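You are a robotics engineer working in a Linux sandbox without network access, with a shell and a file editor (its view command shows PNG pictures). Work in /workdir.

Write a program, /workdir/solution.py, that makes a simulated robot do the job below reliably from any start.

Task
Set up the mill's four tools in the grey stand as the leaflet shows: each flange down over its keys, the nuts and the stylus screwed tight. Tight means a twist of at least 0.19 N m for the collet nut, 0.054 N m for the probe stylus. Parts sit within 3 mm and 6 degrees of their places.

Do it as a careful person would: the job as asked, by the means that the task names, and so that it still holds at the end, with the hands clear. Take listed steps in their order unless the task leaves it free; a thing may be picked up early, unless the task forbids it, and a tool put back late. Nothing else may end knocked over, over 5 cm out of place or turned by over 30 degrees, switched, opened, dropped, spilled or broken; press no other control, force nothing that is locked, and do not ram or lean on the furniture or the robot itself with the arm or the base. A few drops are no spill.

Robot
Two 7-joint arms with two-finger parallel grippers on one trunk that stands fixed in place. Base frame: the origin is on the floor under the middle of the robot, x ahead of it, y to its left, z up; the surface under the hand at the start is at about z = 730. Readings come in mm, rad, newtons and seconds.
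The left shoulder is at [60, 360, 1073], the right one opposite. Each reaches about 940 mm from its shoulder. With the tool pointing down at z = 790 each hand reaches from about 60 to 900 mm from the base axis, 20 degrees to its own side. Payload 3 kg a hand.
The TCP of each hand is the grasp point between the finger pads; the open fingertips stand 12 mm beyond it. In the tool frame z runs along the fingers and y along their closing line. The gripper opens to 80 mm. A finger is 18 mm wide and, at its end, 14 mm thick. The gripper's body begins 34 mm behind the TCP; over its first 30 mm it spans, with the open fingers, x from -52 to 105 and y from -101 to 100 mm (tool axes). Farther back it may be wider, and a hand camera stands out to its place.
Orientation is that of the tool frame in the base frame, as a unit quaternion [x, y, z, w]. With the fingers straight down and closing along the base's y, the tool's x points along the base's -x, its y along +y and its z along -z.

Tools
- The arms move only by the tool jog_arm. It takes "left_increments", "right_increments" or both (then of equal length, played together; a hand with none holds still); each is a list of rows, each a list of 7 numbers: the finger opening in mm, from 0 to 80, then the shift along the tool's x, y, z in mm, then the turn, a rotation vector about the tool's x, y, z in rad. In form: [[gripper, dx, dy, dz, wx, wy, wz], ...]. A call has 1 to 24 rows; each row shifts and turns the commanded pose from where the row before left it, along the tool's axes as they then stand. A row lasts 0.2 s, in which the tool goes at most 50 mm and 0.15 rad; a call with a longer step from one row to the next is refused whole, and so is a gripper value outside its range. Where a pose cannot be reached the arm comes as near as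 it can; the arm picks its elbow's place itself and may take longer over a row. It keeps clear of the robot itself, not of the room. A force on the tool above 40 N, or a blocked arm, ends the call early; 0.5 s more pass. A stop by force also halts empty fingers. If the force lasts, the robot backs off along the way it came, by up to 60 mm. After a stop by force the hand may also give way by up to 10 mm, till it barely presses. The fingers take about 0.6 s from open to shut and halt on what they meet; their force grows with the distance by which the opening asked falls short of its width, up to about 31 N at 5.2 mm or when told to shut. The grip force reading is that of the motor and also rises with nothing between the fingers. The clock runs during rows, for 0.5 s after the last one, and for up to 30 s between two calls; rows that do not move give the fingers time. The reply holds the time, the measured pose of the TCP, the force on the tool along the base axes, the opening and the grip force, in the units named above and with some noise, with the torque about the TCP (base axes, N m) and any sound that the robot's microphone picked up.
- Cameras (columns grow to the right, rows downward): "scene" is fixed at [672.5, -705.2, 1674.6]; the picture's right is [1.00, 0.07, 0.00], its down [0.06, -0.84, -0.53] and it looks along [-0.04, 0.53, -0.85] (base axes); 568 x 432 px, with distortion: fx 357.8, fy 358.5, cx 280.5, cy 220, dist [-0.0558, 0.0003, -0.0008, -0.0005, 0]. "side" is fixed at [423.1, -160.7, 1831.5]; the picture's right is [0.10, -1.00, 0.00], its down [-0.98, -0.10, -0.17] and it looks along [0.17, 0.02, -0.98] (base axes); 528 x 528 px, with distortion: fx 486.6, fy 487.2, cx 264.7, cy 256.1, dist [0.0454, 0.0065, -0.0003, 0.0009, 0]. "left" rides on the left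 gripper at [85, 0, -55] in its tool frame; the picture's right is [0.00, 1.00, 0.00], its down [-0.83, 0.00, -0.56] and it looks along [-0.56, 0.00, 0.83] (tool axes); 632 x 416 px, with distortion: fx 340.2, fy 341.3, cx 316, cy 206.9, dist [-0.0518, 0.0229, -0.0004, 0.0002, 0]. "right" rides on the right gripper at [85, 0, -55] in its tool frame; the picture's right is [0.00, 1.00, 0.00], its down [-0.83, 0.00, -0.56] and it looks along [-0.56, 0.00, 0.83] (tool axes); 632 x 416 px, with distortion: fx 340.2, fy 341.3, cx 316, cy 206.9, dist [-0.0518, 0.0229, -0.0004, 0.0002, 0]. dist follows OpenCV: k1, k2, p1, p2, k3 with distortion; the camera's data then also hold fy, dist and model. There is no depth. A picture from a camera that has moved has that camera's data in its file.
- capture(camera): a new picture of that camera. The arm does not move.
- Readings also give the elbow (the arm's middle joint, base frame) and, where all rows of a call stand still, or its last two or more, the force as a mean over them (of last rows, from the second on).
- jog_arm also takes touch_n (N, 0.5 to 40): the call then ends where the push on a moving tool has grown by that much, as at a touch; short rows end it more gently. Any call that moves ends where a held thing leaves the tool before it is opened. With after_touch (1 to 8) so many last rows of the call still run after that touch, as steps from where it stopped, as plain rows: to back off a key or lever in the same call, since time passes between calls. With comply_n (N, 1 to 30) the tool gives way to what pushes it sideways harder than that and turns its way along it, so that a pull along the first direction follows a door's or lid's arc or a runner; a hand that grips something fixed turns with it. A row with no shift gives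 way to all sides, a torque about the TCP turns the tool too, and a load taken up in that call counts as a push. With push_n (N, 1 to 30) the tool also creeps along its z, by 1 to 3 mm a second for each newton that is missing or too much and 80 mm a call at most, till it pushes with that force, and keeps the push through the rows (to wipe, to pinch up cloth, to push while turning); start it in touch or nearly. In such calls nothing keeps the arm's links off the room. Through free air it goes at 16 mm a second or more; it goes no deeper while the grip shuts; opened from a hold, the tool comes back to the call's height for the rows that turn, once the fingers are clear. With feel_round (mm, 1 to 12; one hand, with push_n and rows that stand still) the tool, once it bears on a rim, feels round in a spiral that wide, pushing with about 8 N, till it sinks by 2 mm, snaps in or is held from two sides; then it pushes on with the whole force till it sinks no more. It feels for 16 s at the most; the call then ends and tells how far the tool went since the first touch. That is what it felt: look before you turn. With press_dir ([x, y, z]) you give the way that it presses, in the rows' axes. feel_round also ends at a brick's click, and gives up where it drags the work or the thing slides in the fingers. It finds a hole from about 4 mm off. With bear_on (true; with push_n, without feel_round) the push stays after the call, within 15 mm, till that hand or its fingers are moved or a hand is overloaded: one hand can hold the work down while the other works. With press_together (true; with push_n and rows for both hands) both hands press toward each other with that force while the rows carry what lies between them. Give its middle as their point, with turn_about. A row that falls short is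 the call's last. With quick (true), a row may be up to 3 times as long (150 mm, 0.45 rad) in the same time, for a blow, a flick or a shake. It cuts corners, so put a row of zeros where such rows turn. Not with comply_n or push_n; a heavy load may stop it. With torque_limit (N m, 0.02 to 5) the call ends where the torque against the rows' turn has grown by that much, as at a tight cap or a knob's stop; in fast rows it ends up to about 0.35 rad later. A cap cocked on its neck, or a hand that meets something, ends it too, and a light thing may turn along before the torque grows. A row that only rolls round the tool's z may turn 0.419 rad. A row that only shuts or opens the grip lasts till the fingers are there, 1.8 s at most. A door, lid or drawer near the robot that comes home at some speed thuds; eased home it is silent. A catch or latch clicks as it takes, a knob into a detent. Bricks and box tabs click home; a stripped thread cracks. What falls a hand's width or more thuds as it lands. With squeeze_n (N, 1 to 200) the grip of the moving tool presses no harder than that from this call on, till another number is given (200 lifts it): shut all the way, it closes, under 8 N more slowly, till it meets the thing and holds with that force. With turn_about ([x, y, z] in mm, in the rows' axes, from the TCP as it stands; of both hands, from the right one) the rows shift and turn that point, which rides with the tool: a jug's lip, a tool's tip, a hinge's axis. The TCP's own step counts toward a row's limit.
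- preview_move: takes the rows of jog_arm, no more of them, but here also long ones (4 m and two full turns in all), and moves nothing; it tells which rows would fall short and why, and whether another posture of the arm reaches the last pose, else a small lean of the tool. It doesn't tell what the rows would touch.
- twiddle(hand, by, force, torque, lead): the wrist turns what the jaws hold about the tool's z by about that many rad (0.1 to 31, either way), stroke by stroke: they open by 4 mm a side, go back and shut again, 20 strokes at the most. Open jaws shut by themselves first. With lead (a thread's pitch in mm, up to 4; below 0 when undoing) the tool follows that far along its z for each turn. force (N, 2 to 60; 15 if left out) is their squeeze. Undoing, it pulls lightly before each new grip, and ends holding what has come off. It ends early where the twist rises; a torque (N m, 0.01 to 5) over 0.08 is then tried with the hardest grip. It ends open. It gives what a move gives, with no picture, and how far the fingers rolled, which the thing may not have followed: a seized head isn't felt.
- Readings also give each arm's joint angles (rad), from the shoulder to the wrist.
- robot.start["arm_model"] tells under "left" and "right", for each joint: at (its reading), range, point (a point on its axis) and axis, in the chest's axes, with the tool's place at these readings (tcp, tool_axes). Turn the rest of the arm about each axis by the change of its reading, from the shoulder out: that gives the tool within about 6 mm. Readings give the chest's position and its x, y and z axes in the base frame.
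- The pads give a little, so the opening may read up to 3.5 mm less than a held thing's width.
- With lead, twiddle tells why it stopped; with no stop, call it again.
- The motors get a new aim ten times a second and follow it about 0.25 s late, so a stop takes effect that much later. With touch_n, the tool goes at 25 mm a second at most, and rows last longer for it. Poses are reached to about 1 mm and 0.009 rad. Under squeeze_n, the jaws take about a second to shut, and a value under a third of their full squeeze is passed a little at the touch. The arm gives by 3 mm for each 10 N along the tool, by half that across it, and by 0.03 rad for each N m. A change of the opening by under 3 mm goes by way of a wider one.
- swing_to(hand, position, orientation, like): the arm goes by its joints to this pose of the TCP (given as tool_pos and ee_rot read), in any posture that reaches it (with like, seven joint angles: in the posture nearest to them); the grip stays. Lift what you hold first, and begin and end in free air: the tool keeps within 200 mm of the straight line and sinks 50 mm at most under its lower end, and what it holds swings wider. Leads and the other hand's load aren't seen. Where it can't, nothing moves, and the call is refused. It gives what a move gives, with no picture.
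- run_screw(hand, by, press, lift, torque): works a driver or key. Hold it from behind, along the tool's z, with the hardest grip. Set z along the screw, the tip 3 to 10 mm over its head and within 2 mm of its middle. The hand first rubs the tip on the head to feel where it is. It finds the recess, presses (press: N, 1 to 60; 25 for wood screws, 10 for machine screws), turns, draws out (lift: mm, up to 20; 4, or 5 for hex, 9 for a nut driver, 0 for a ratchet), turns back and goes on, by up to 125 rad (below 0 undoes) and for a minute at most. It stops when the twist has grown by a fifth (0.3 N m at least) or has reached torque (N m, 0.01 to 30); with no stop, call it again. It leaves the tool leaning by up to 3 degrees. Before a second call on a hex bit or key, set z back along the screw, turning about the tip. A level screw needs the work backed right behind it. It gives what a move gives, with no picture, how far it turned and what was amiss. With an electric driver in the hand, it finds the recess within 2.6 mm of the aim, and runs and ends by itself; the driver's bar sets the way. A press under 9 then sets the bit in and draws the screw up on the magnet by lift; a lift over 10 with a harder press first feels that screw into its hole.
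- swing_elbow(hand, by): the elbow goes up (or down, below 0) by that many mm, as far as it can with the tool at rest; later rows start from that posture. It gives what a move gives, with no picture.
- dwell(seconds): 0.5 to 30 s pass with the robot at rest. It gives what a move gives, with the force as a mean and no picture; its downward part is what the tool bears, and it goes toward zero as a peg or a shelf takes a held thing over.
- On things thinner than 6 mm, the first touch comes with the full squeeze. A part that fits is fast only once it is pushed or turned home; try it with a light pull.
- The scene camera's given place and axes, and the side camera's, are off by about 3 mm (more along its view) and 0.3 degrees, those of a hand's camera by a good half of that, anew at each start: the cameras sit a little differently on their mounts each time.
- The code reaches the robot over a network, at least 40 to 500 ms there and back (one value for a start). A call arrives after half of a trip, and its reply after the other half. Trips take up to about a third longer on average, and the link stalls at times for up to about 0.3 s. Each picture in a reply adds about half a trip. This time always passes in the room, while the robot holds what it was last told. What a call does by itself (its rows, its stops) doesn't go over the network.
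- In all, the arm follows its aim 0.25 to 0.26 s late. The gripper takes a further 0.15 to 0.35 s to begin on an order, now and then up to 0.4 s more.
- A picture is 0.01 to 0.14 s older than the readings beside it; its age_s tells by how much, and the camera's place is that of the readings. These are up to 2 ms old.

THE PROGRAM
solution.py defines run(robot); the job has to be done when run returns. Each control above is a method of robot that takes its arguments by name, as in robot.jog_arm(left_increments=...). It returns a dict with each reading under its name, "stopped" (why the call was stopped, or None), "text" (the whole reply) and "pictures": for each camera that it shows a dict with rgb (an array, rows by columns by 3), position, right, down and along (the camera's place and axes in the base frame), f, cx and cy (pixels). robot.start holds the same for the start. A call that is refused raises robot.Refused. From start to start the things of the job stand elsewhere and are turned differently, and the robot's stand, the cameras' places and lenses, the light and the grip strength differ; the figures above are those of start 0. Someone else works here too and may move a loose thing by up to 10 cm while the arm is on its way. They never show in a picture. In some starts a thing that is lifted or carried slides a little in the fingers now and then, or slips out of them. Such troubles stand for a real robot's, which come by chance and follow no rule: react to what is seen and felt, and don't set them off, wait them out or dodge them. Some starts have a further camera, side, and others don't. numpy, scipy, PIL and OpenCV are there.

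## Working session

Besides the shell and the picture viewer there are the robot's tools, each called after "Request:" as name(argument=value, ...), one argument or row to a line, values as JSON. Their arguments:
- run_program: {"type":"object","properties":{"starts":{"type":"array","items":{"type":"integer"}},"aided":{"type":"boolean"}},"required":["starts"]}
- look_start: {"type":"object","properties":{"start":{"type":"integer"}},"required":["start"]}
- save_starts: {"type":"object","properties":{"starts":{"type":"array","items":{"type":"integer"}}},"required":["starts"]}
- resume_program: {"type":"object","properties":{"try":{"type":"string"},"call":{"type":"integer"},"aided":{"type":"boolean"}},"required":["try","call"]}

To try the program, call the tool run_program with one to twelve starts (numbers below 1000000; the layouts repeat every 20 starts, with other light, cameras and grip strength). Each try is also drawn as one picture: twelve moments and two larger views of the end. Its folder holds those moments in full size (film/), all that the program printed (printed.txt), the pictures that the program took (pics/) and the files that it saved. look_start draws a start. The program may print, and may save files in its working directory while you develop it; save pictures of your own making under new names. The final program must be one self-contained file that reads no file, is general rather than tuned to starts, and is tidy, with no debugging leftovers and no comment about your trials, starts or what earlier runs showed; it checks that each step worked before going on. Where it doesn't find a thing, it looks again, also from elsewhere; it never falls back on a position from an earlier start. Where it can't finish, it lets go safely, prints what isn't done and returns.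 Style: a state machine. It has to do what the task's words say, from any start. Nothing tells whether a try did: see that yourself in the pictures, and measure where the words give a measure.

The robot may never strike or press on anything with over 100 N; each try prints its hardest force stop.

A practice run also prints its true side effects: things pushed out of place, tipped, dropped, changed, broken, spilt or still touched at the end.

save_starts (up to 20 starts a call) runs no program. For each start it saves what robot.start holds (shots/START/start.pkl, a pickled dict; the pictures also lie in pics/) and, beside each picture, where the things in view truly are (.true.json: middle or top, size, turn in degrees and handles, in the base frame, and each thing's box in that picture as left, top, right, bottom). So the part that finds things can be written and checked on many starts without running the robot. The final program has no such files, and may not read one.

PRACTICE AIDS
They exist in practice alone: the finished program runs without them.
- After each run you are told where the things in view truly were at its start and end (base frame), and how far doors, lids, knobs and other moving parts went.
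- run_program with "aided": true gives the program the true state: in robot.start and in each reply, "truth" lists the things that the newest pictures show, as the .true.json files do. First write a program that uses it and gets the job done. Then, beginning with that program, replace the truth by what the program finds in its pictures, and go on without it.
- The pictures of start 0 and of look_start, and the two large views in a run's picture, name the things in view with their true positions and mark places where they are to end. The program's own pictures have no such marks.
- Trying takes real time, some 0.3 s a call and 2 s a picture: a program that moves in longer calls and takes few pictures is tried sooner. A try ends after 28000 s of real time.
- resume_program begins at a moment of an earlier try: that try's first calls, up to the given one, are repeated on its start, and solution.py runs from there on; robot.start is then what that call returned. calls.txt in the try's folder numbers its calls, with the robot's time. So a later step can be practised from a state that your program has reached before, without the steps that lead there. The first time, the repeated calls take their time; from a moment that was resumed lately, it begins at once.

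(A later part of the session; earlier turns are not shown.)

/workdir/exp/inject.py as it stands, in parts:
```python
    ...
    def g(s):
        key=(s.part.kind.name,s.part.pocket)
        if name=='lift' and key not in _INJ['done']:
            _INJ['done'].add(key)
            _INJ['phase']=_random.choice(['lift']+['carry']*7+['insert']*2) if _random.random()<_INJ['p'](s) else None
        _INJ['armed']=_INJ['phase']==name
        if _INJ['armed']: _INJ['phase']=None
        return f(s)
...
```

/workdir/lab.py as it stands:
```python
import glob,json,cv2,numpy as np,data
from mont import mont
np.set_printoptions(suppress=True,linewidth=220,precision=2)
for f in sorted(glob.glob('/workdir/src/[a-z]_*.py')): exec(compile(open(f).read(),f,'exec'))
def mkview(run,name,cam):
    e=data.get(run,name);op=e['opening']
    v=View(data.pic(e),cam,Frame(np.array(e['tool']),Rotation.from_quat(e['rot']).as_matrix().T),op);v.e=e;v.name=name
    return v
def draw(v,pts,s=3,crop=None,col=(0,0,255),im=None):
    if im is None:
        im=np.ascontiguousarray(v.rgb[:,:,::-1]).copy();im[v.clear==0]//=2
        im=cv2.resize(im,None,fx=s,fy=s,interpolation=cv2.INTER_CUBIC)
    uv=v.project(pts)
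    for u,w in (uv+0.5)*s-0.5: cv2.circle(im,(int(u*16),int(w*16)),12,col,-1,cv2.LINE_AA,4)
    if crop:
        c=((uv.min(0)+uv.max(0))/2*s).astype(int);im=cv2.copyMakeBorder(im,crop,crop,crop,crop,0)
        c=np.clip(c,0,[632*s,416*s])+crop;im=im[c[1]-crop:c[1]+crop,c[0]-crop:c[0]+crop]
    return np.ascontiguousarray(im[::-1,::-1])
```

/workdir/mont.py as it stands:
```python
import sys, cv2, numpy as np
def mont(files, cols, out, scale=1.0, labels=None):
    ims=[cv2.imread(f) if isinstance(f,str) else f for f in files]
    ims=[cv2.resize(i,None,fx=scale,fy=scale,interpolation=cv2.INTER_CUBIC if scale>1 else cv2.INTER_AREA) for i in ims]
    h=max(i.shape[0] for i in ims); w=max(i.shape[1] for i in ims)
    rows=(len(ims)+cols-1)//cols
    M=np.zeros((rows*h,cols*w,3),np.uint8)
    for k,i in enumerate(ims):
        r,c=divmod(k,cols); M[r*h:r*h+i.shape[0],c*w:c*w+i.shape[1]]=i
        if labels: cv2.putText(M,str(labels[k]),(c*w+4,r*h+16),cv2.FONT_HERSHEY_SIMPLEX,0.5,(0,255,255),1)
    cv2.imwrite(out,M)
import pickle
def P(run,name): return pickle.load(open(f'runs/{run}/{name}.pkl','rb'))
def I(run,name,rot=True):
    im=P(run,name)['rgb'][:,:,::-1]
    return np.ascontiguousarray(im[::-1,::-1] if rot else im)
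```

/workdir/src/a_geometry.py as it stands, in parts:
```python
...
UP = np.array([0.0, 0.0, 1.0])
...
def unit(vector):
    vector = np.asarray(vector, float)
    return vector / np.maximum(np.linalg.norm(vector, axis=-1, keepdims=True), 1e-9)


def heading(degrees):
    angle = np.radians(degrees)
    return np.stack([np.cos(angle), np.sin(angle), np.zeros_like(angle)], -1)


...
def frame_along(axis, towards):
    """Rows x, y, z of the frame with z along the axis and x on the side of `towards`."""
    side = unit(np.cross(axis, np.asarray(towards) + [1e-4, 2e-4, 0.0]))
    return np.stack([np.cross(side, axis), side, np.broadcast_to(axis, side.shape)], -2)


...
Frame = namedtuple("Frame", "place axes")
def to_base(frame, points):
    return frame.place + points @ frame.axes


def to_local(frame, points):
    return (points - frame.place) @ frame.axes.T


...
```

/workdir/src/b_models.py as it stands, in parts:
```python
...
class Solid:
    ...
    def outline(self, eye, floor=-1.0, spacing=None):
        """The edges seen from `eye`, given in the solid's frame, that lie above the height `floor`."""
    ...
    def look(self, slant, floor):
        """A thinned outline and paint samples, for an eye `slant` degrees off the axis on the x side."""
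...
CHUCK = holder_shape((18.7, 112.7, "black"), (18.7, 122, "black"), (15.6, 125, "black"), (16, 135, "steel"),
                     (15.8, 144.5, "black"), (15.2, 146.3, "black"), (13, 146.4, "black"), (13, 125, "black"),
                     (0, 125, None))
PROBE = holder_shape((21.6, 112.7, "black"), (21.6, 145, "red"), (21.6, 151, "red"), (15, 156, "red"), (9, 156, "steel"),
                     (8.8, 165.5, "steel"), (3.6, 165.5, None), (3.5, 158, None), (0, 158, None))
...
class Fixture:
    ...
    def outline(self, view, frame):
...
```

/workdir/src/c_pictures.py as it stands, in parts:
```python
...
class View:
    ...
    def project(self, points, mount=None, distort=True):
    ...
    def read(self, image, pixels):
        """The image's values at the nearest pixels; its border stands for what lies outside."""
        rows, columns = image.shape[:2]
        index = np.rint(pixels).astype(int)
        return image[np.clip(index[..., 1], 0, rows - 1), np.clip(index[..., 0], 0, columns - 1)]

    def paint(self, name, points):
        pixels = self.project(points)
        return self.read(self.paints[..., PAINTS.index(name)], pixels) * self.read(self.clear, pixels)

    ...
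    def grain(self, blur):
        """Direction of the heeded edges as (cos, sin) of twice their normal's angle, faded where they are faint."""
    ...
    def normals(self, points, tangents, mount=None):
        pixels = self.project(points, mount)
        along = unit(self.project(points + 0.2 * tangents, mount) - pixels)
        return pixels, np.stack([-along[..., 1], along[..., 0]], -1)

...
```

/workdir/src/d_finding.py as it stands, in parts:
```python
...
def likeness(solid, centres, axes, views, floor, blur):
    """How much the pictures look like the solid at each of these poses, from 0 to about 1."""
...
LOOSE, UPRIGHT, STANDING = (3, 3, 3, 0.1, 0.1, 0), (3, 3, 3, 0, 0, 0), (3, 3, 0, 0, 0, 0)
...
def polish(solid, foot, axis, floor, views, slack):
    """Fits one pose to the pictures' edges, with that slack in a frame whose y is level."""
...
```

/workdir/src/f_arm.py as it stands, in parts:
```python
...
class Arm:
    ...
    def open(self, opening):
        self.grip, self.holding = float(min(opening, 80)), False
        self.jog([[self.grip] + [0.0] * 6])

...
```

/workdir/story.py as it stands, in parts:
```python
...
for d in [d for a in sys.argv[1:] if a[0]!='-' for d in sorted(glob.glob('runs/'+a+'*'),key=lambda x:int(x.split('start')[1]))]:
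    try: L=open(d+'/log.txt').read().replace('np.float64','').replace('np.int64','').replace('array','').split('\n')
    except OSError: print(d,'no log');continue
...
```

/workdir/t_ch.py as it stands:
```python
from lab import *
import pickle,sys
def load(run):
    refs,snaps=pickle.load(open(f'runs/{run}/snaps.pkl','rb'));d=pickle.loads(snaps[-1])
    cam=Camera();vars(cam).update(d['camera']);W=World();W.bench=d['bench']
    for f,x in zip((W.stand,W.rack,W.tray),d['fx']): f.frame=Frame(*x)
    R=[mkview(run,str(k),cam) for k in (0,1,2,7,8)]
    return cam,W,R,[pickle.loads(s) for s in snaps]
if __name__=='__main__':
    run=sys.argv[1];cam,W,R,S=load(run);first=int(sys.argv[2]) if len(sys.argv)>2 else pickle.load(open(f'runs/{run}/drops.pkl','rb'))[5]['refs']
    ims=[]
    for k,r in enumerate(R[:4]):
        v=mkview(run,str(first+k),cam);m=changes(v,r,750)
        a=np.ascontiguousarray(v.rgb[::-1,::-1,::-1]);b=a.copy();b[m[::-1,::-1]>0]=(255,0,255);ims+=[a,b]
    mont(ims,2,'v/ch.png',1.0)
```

```bash
cd /workdir && cat data.py && python -c "
from lab import *
from t_ch import load
run='020_start14'
cam,W,R,S=load(run)
V=[mkview(run,str(k),cam) for k in (197,198,200,202)]
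mont([np.ascontiguousarray(v.rgb[::-1,::-1,::-1]) for v in V],2,'v/b14.png',1.0)
print([(t['name'],t['centre'],t['yaw'],t['tilt']) for t in V[3].e['truth']])
"
```

```text
import json,glob,cv2,numpy as np
from mont import mont
def load(run):
    L=json.load(open(f'runs/{run}/log.json'))
    F=sorted(glob.glob(f'runs/{run}/pics/*_right.png'),key=lambda f:int(f.split('/')[-1].split('_')[0]))
    F=[f for f in F if not f.split('/')[-1].startswith('000')]
    assert len(F)==len(L),(len(F),len(L))
    out=[]
    for e,f in zip(L,F): e['file']=f;out.append(e)
    return out
def pic(e):
    c=json.load(open(e['file'][:-4]+'.json'));c['rgb']=cv2.imread(e['file'])[:,:,::-1].copy()
    for k in('position','right','down','along','dist'): c[k]=np.array(c[k],float)
    return c
_c={}
def get(run,name):
    if run not in _c: _c[run]=load(run)
    return [e for e in _c[run] if e['name']==name][0]
def im(run,name): return np.ascontiguousarray(cv2.imread(get(run,name)['file'])[::-1,::-1])
[('collet chuck', [670.0, -231.0, 808.0], -90.0, 0), ('large collet', [670.0, -67.0, 878.0], -107.0, 0), ('end mill', [667.0, -446.0, 771.0], -90.0, 0), ('collet chuck', [670.0, -150.0, 808.0], -90.0, 0), ('medium collet', [670.0, -150.0, 878.0], -107.0, 0), ('chamfer mill', [667.0, -490.0, 769.0], -90.0, 0), ('collet chuck', [670.0, -67.0, 808.0], -90.0, 0), ('small collet', [506.0, -226.0, 742.0], -129.0, 83), ('twist drill', [667.0, -534.0, 774.0], -90.0, 0), ('touch probe', [567.0, -162.0, 761.0], 179.0, 90), ('collet nut', [613.0, -446.0, 766.0], -78.0, 0), ('collet nut', [613.0, -509.0, 766.0], -87.0, 0), ('collet nut', [598.0, -583.0, 766.0], -88.0, 0), ('probe stylus', [667.0, -578.0, 771.0], -90.0, 0), ('toe strap', [581.0, 505.0, 737.0], -2.0, 0), ('toe strap', [581.0, 433.0, 737.0], 3.0, 0)]
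```

View /workdir/v/b14.png

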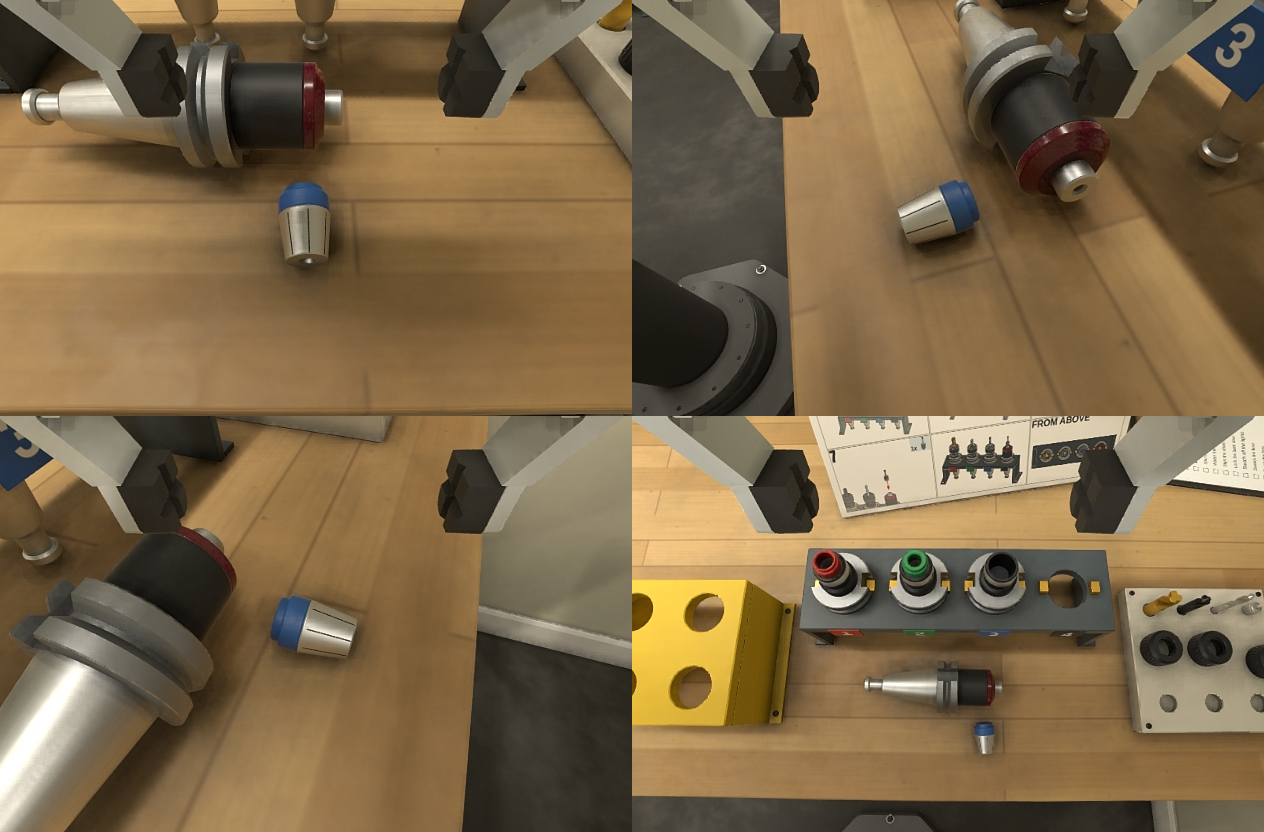

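```bash
cd /workdir && python -c "
import json
L=json.load(open('runs/020_start14/log.json'))
last=None
for e in L:
    t=[(x['centre'],x['yaw'],x['tilt']) for x in e['truth'] if 'touch probe' in x['name']]
    if t and t!=last: print(e['name'],t);last=t
" | head -40; awk '{ if ($2 ~ /^#/) t=$1+0; if (t>=411 && t<=530) print }' runs/020_start14/log.txt | sed 's/np.float64//g; s/array//g; s/\(\.[0-9]\)[0-9]\{3,\}/\1/g' | grep -v '^   *[0-9.]* #[0-9]* [0-9]* .*j7 [-0-9.]* $' | cut -c1-330 | head -60
```

```text
0 [([641.0, 173.0, 818.0], -75.0, 0)]
57 [([550.0, -162.0, 762.0], 2.0, 90)]
179 [([567.0, -162.0, 762.0], 179.0, 90)]
199 [([567.0, -162.0, 761.0], 179.0, 90)]
249 [([630.0, -164.0, 762.0], 178.0, 90)]
    411.1 #190 picture 54
  SEEN judge 0.48 centre [ 670.3 -231.3  809.1] foot z 735.9 tilt 0.0 bearing 0 slot 90.5 TRUE [670.0, -231.0, 808.0] yaw -90.0 tilt 0 z [735.0, 882.0]
 411.1 #190 STATE judge ('chuck', 2) att 1
 411.1 #190 STATE choose ('chuck', 2) att 1
 411.1 #190 STATE locate ('probe', 3) att 0
    414.8 #192 picture 55
    418.2 #194 picture 56
  SEEN judge 0.38 centre [640.9 172.4 819.6] foot z 736.9 tilt 0.3 bearing 34 slot 105.0 TRUE [641.0, 173.0, 818.0] yaw -75.0 tilt 0 z [735.0, 901.0]
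 418.2 #194 STATE judge ('probe', 3) att 0
 418.2 #194 STATE grasp ('probe', 3) att 1
  GRIP Pose(place=([641.1, 172.6, 877.9]), yaw=(30.0), pitch=(-0.2), roll=(-0.0)) op 60.5 merit -0.1 hold Hold(foot=([  0.,   0., 141.]), axis=([ 0.,  0., -1.]), slot=(75.0)) Landing(yaw=(14.9), last_yaw=(14.9), short=(0.0)) 
 428.3 #199 STATE lift ('probe', 3) att 1
 432.9 #200 STATE carry ('probe', 3) att 1
    437.7 #201 24  [ 553.9 -255.9  881.9] yaw 15 p 1 F [-0.1, -1.6, 0.9] Tz -0.02 op 0.0 j7 -0.183 ['stopped in row 19 (right hand): the held thing left the tool; the commanded pose is now the measured one']
  TROUBLE Dropped('it slipped out of the fingers')
 438.7 #202 STATE recover ('probe', 3) att 1
 441.5 #204 STATE search ('probe', 3) att 2
    443.8 #206 picture 57
    446.6 #208 picture 58
    449.4 #210 picture 59
    453.8 #212 picture 60
    457.1 #214 picture 61
  cpu search 16.5
  LEADS None [(0.32, ([ 551. , -165.4,  754.5]), 84), (0.31, ([ 670.1, -313.5,  817.9]), 0), (0.3, ([ 550.7, -162.7,  769.2]), 98), (0.09, ([ 550.8, -117. ,  803.9]), 135), (0.08, ([ 413.1, -506. ,  771.6]), 63), (0.08, ([ 402.9, -492.5,  762.8]), 73)]
  cpu search 16.5
 457.1 #214 STATE follow_lead ('probe', 3) att 5
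 457.1 #214 STATE locate ('probe', 3) att 5
    476.8 #216 picture 62
    480.1 #218 picture 63
  SEEN follow_lead 0.00 centre [ 551.  -165.4  754.5] foot z 746.1 tilt 84.2 bearing -88 slot None TRUE [550.0, -162.0, 762.0] yaw 2.0 tilt 90 z [728.0, 795.0]
 480.1 #218 STATE follow_lead ('probe', 3) att 5
 480.1 #218 STATE locate ('probe', 3) att 5
    485.2 #220 picture 64
    488.5 #222 picture 65
  SEEN follow_lead 0.00 centre [ 670.1 -313.5  817.9] foot z 735.1 tilt 0.0 bearing 0 slot None TRUE [550.0, -162.0, 762.0] yaw 2.0 tilt 90 z [728.0, 795.0]
 488.5 #222 STATE follow_lead ('probe', 3) att 5
 488.5 #222 STATE locate ('probe', 3) att 5
    492.1 #224 picture 66
    495.4 #226 picture 67
  SEEN follow_lead 0.00 centre [ 550.7 -162.7  769.2] foot z 780.8 tilt 98.0 bearing -88 slot None TRUE [550.0, -162.0, 762.0] yaw 2.0 tilt 90 z [728.0, 795.0]
 495.4 #226 STATE follow_lead ('probe', 3) att 5
 495.4 #226 STATE locate ('probe', 3) att 5
    498.9 #228 picture 68
    502.2 #230 picture 69
  SEEN follow_lead 0.00 centre [ 550.8 -117.   803.9] foot z 862.9 tilt 135.4 bearing -75 slot None TRUE [550.0, -162.0, 762.0] yaw 2.0 tilt 90 z [728.0, 795.0]
 502.2 #230 STATE follow_lead ('probe', 3) att 5
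 502.2 #230 STATE locate ('probe', 3) att 5
    507.3 #232 picture 70
    511.5 #234 picture 71
  SEEN follow_lead 0.00 centre [ 413.1 -506.   771.6] foot z 734.1 tilt 63.1 bearing 75 slot None TRUE [550.0, -162.0, 762.0] yaw 2.0 tilt 90 z [728.0, 795.0]
 511.5 #234 STATE follow_lead ('probe', 3) att 5
 511.5 #234 STATE locate ('probe', 3) att 5
    513.7 #236 picture 72
    517.2 #238 picture 73
  SEEN search 0.00 centre [ 402.9 -492.5  762.8] foot z 739.0 tilt 73.3 bearing 49 slot None TRUE [550.0, -162.0, 762.0] yaw 2.0 tilt 90 z [728.0, 795.0]
 517.2 #238 STATE search ('probe', 3) att 5
    520.9 #240 picture 74
    523.6 #242 picture 75
    526.2 #244 picture 76
```

```bash
cd /workdir && cat > t_pr.py <<'EOF'
from lab import *
from t_ch import load
run='020_start14'
cam,W,R,S=load(run)
ims=[]
for ks,c in (((62,63),(550,-162,762)),((197,198,200),(567,-162,762))):
    V=[mkview(run,str(k),cam) for k in ks]
    ax=heading(-90);s=polish(PROBE,np.array(c)-ax*PROBE.length/2,ax,-1,V,LOOSE)
    print(s, s.foot+s.axis*PROBE.length/2)
    for v in V[:2]:
        f=Frame(s.foot,frame_along(s.axis,UP));e=PROBE.outline(to_local(f,v.eye))
        print(likeness(PROBE,(s.foot+s.axis*PROBE.length/2)[None],s.axis,[v],-1,0.7))
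        ims.append(draw(v,to_base(f,e.points),2))
mont(ims,2,'v/pr.png',0.75)
print(PROBE.rests,PROBE.rest_shares,CHUCK.rests,CHUCK.rest_shares)
EOF
python t_pr.py
```

```text
Sighting(score=0.3350986748665026, foot=array([548.46, -79.62, 761.37]), axis=array([ 0.03, -1.  ,  0.  ]), floor=-1) [ 550.89 -162.33  761.78]
[0.31]
[0.33]
Sighting(score=0.351191265846279, foot=array([568.5 , -79.73, 761.63]), axis=array([-0.02, -1.  ,  0.  ]), floor=-1) [ 567.02 -162.47  761.69]
[0.32]
[0.32]
[ 0.26 -0.23] [0.7 0.3] [ 0.26 -0.42 -1.  ] [0.59 0.24 0.17]
```

View /workdir/v/pr.png

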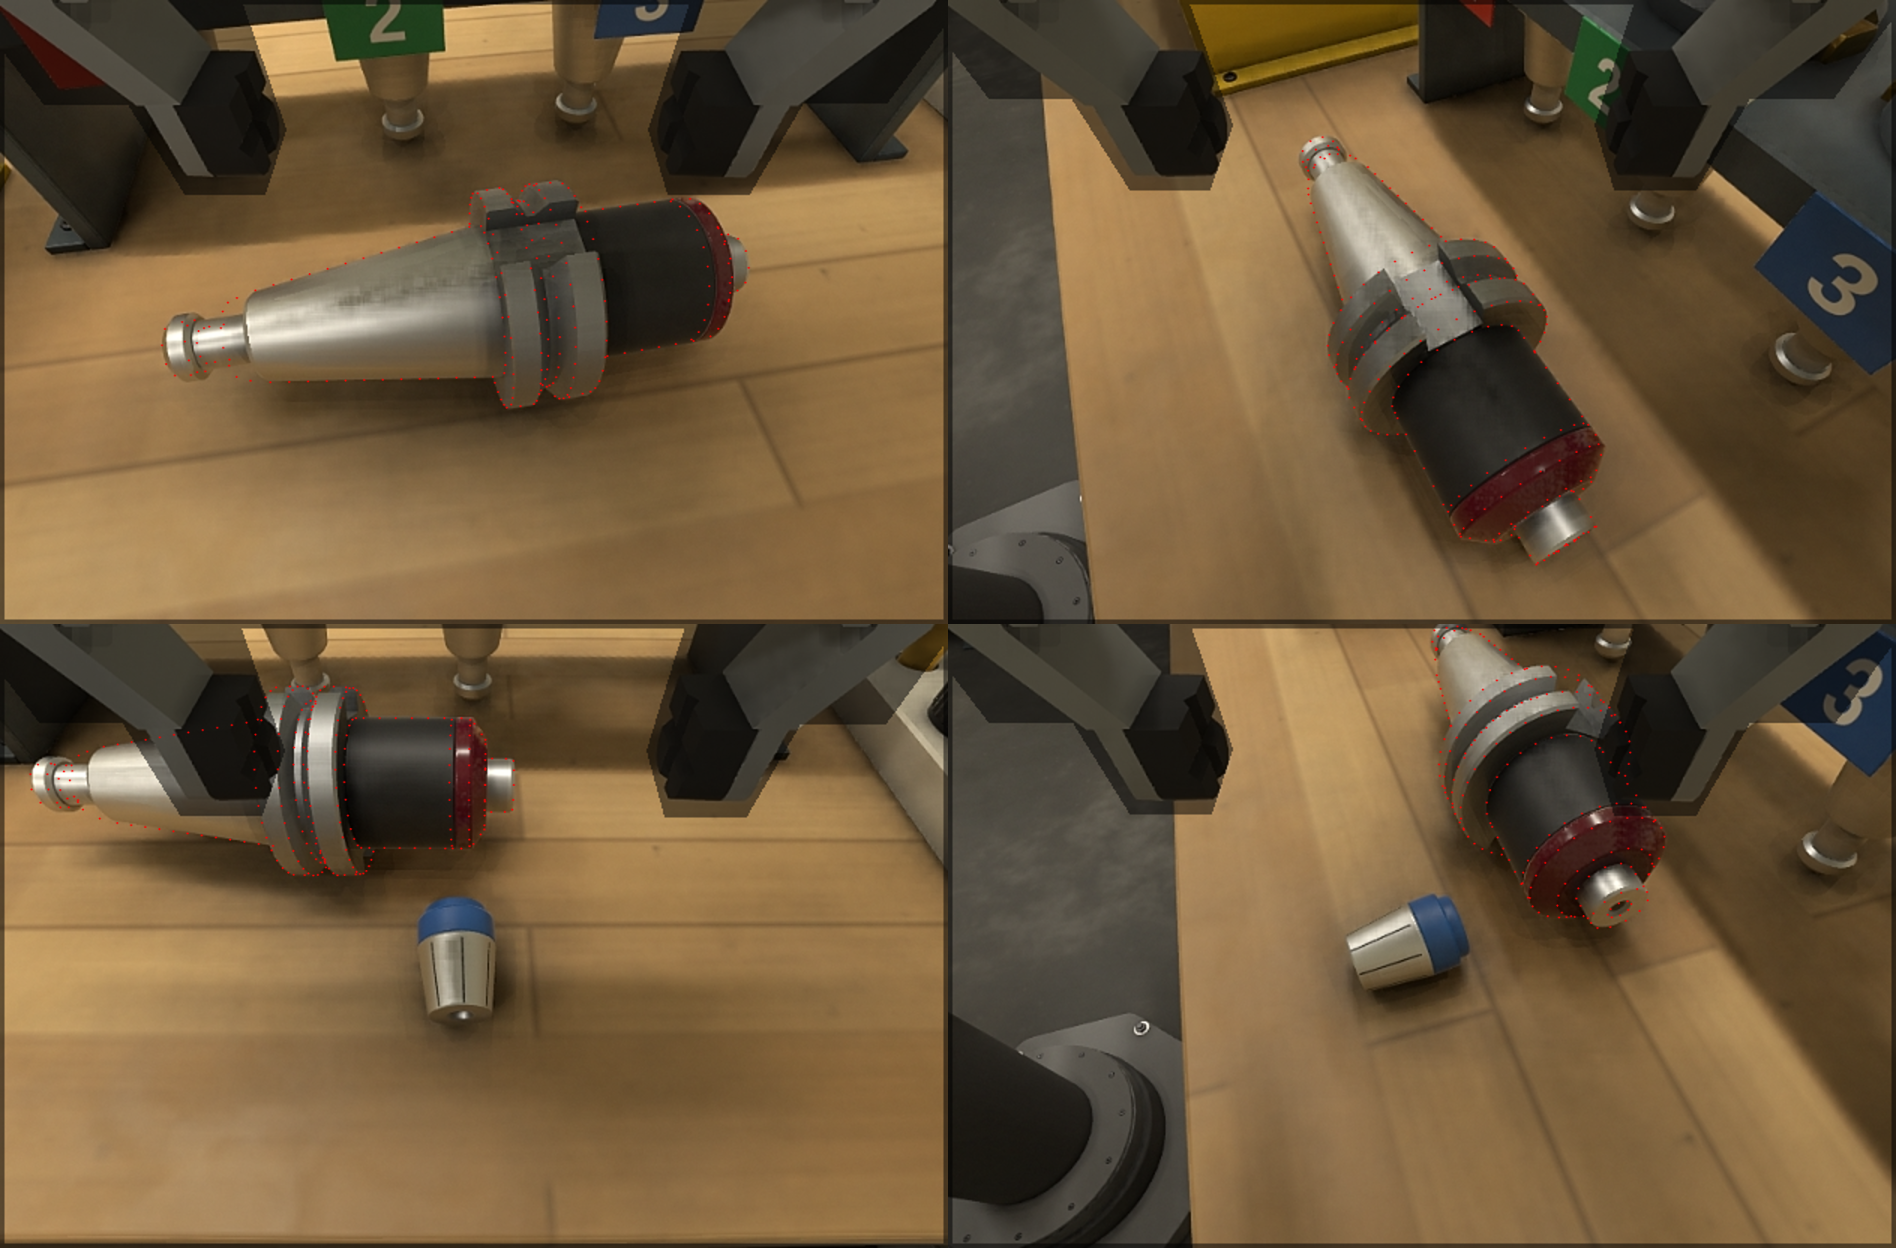

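```bash
cd /workdir && cat > t_pr2.py <<'EOF'
from lab import *
from t_ch import load
run='020_start14'
cam,W,R,S=load(run)
ims=[]
for ks,c in (((62,63),(550,-162,762)),((197,198,200),(567,-162,762))):
    V=[mkview(run,str(k),cam) for k in ks]
    ax=heading(-90);s=polish(PROBE,np.array(c)-ax*PROBE.length/2,ax,-1,V,LOOSE)
    v=V[0]
    f=Frame(s.foot,frame_along(s.axis,v.eye-s.foot))
    hs=np.arange(-5,172,0.1);rs=np.arange(-36,36,0.1)
    P=to_base(f,np.stack(np.broadcast_arrays(0*rs[:,None],rs[:,None],hs[None,:]),-1))
    px=v.project(P).astype(np.float32);im=cv2.remap(np.ascontiguousarray(v.rgb[:,:,::-1]),px[...,0],px[...,1],cv2.INTER_CUBIC)
    for h in range(0,171,10): cv2.line(im,(int((h+5)*10),0),(int((h+5)*10),15),(255,255,0),1);cv2.putText(im,str(h),(int((h+5)*10)+2,26),0,0.5,(255,255,0),1)
    C=PROBE.corners
    for sg in(1,-1): cv2.polylines(im,[np.c_[(C[:,1]+5)*10,(sg*C[:,0]+36)*10].astype(np.int32)],False,(0,0,255),1)
    ims.append(im)
    for v in V[:2]:
        cen=(s.foot+s.axis*PROBE.length/2);tw=unit(v.eye-cen);fr=frame_along(s.axis,tw);sl=6*round(math.degrees(math.acos(s.axis@tw))/6)
        pts,tg,pa=PROBE.look(sl,-1);pix,n=v.normals(s.foot+pts@fr,tg@fr);g=v.read(v.grain(0.7),pix);e=g[:,0]*(n[:,0]**2-n[:,1]**2)+g[:,1]*2*n[:,0]*n[:,1]
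        print(sl,'edges',e.mean().round(2),{k:(v.paint(k,s.foot+sp@fr).mean().round(2),round(w,1)) for k,(sp,w) in pa.items()})
        print([(int(p[2]),round(float(x),1)) for p,x in zip(pts,e)])
mont(ims,1,'v/pr.png',1)
EOF
python t_pr2.py
```

```text
96 edges 0.38 {'steel': (np.float32(0.73), np.float64(7.0)), 'black': (np.float32(0.99), np.float64(4.9)), 'red': (np.float32(0.89), np.float64(3.1))}
[(0, 0.5), (3, 0.0), (6, 0.6), (8, -0.8), (14, 0.8), (16, -0.9), (16, -0.8), (17, -0.0), (17, -0.7), (19, -0.1), (29, 0.8), (40, 0.7), (50, 0.6), (60, 0.7), (70, 0.8), (81, 0.8), (24, 0.4), (34, 0.9), (45, 0.9), (55, 0.9), (65, 0.9), (76, 0.9), (86, 0.7), (89, -0.2), (89, 0.1), (89, 0.9), (89, 0.0), (89, -0.1), (92, 0.8), (96, 0.8), (96, -0.1), (97, 0.9), (99, 0.5), (102, -0.1), (102, -0.7), (103, 0.0), (104, 0.1), (104, -0.9), (106, 0.5), (106, 0.2), (112, 1.0), (112, 1.0), (112, 0.8), (112, 0.5), (112, -0.4), (112, 1.0), (126, 0.9), (136, 0.9), (120, -0.9), (131, 0.8), (142, 0.8), (145, 0.0), (145, 0.8), (145, 0.0), (148, 0.9), (151, 0.9), (151, 0.9), (154, 0.2), (156, 1.0), (156, 0.2), (156, 0.0), (163, -0.1), (165, 0.8), (165, 0.9)]
60 edges 0.44 {'steel': (np.float32(0.66), np.float64(6.5)), 'black': (np.float32(1.0), np.float64(4.8)), 'red': (np.float32(0.74), np.float64(3.9))}
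[(0, -0.1), (0, 0.9), (6, 0.5), (8, 0.8), (17, -0.3), (17, -0.3), (19, 0.3), (34, 0.8), (50, 0.9), (60, 0.9), (76, -0.0), (34, 0.1), (50, 0.6), (60, 0.8), (76, 0.2), (89, 0.6), (89, 0.3), (89, 0.8), (89, 0.9), (89, -0.3), (89, -0.4), (92, 0.9), (96, 0.8), (96, 0.9), (99, 0.3), (99, -0.0), (102, 0.7), (102, -0.6), (104, 0.9), (104, 0.8), (104, 0.9), (104, 0.8), (104, 0.3), (110, 0.5), (112, 0.1), (112, -0.4), (112, -0.4), (112, 0.9), (112, -0.1), (112, 0.6), (112, 0.8), (112, 0.7), (115, 0.8), (126, 1.0), (142, 0.9), (120, 0.0), (131, 0.6), (145, -0.0), (145, 0.2), (145, -0.0), (148, 0.9), (151, 0.2), (151, 0.3), (154, 0.7), (154, 0.6), (156, -0.5), (156, 0.7), (156, 0.8), (163, 0.1), (163, 0.7), (165, 0.9), (165, 0.2), (165, 0.9), (165, 0.7)]
66 edges 0.42 {'steel': (np.float32(0.51), np.float64(6.7)), 'black': (np.float32(0.86), np.float64(4.9)), 'red': (np.float32(0.8), np.float64(3.7))}
[(0, 0.6), (0, 0.6), (6, 0.7), (8, -0.0), (10, 0.0), (17, -0.0), (17, -0.8), (19, 0.0), (34, 0.9), (45, -0.0), (60, 0.1), (70, -0.1), (29, 0.2), (40, -0.0), (55, 0.9), (65, 1.0), (89, -0.1), (89, 0.3), (89, 0.9), (89, 0.0), (89, 0.0), (89, -0.0), (92, -0.3), (96, 0.8), (96, 0.7), (96, 0.5), (99, 0.4), (102, -0.1), (102, 0.9), (103, 0.9), (104, 0.8), (104, 0.8), (104, 1.0), (110, 0.5), (110, 0.5), (112, 0.6), (112, -0.1), (112, 0.8), (112, 1.0), (112, 0.5), (112, 0.6), (112, 0.8), (115, 0.4), (126, 0.8), (136, 0.8), (120, -0.1), (131, 0.4), (142, 0.5), (145, 0.1), (145, -0.1), (145, -0.1), (148, 0.8), (151, 0.1), (154, 0.1), (154, 0.5), (156, 0.8), (156, 0.9), (156, 0.9), (163, 1.0), (163, 0.8), (165, 0.4), (165, 0.4), (165, 0.1), (165, 0.8)]
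42 edges 0.41 {'steel': (np.float32(0.5), np.float64(6.1)), 'black': (np.float32(0.88), np.float64(4.5)), 'red': (np.float32(0.73), np.float64(4.3))}
[(0, 0.4), (0, -0.6), (6, 0.5), (17, 0.3), (17, 0.9), (22, -0.1), (29, 0.2), (50, 0.8), (29, 0.5), (45, 0.3), (89, -0.0), (89, 0.2), (89, 0.0), (89, 0.1), (89, 0.1), (89, 1.0), (89, 0.1), (92, 0.8), (96, 0.8), (96, -0.0), (96, 0.9), (99, 0.8), (104, 0.9), (104, 0.9), (104, 0.8), (104, 0.7), (104, -0.2), (104, 0.9), (104, 1.0), (110, 0.1), (110, 0.3), (112, 0.0), (112, -0.2), (112, -0.0), (112, 0.7), (112, 0.5), (112, 0.1), (112, 0.9), (112, -0.0), (112, 0.3), (112, 0.3), (126, -0.4), (142, -0.2), (126, 0.9), (136, 0.3), (145, 0.3), (145, 0.1), (145, 0.4), (145, 0.7), (151, 0.1), (151, 0.8), (151, 0.9), (151, 0.6), (154, -0.9), (156, 0.5), (156, 0.8), (156, 0.7), (158, 0.9), (163, 0.9), (165, 0.9), (165, 0.0), (165, 0.6), (165, 0.8), (165, 0.3)]
```

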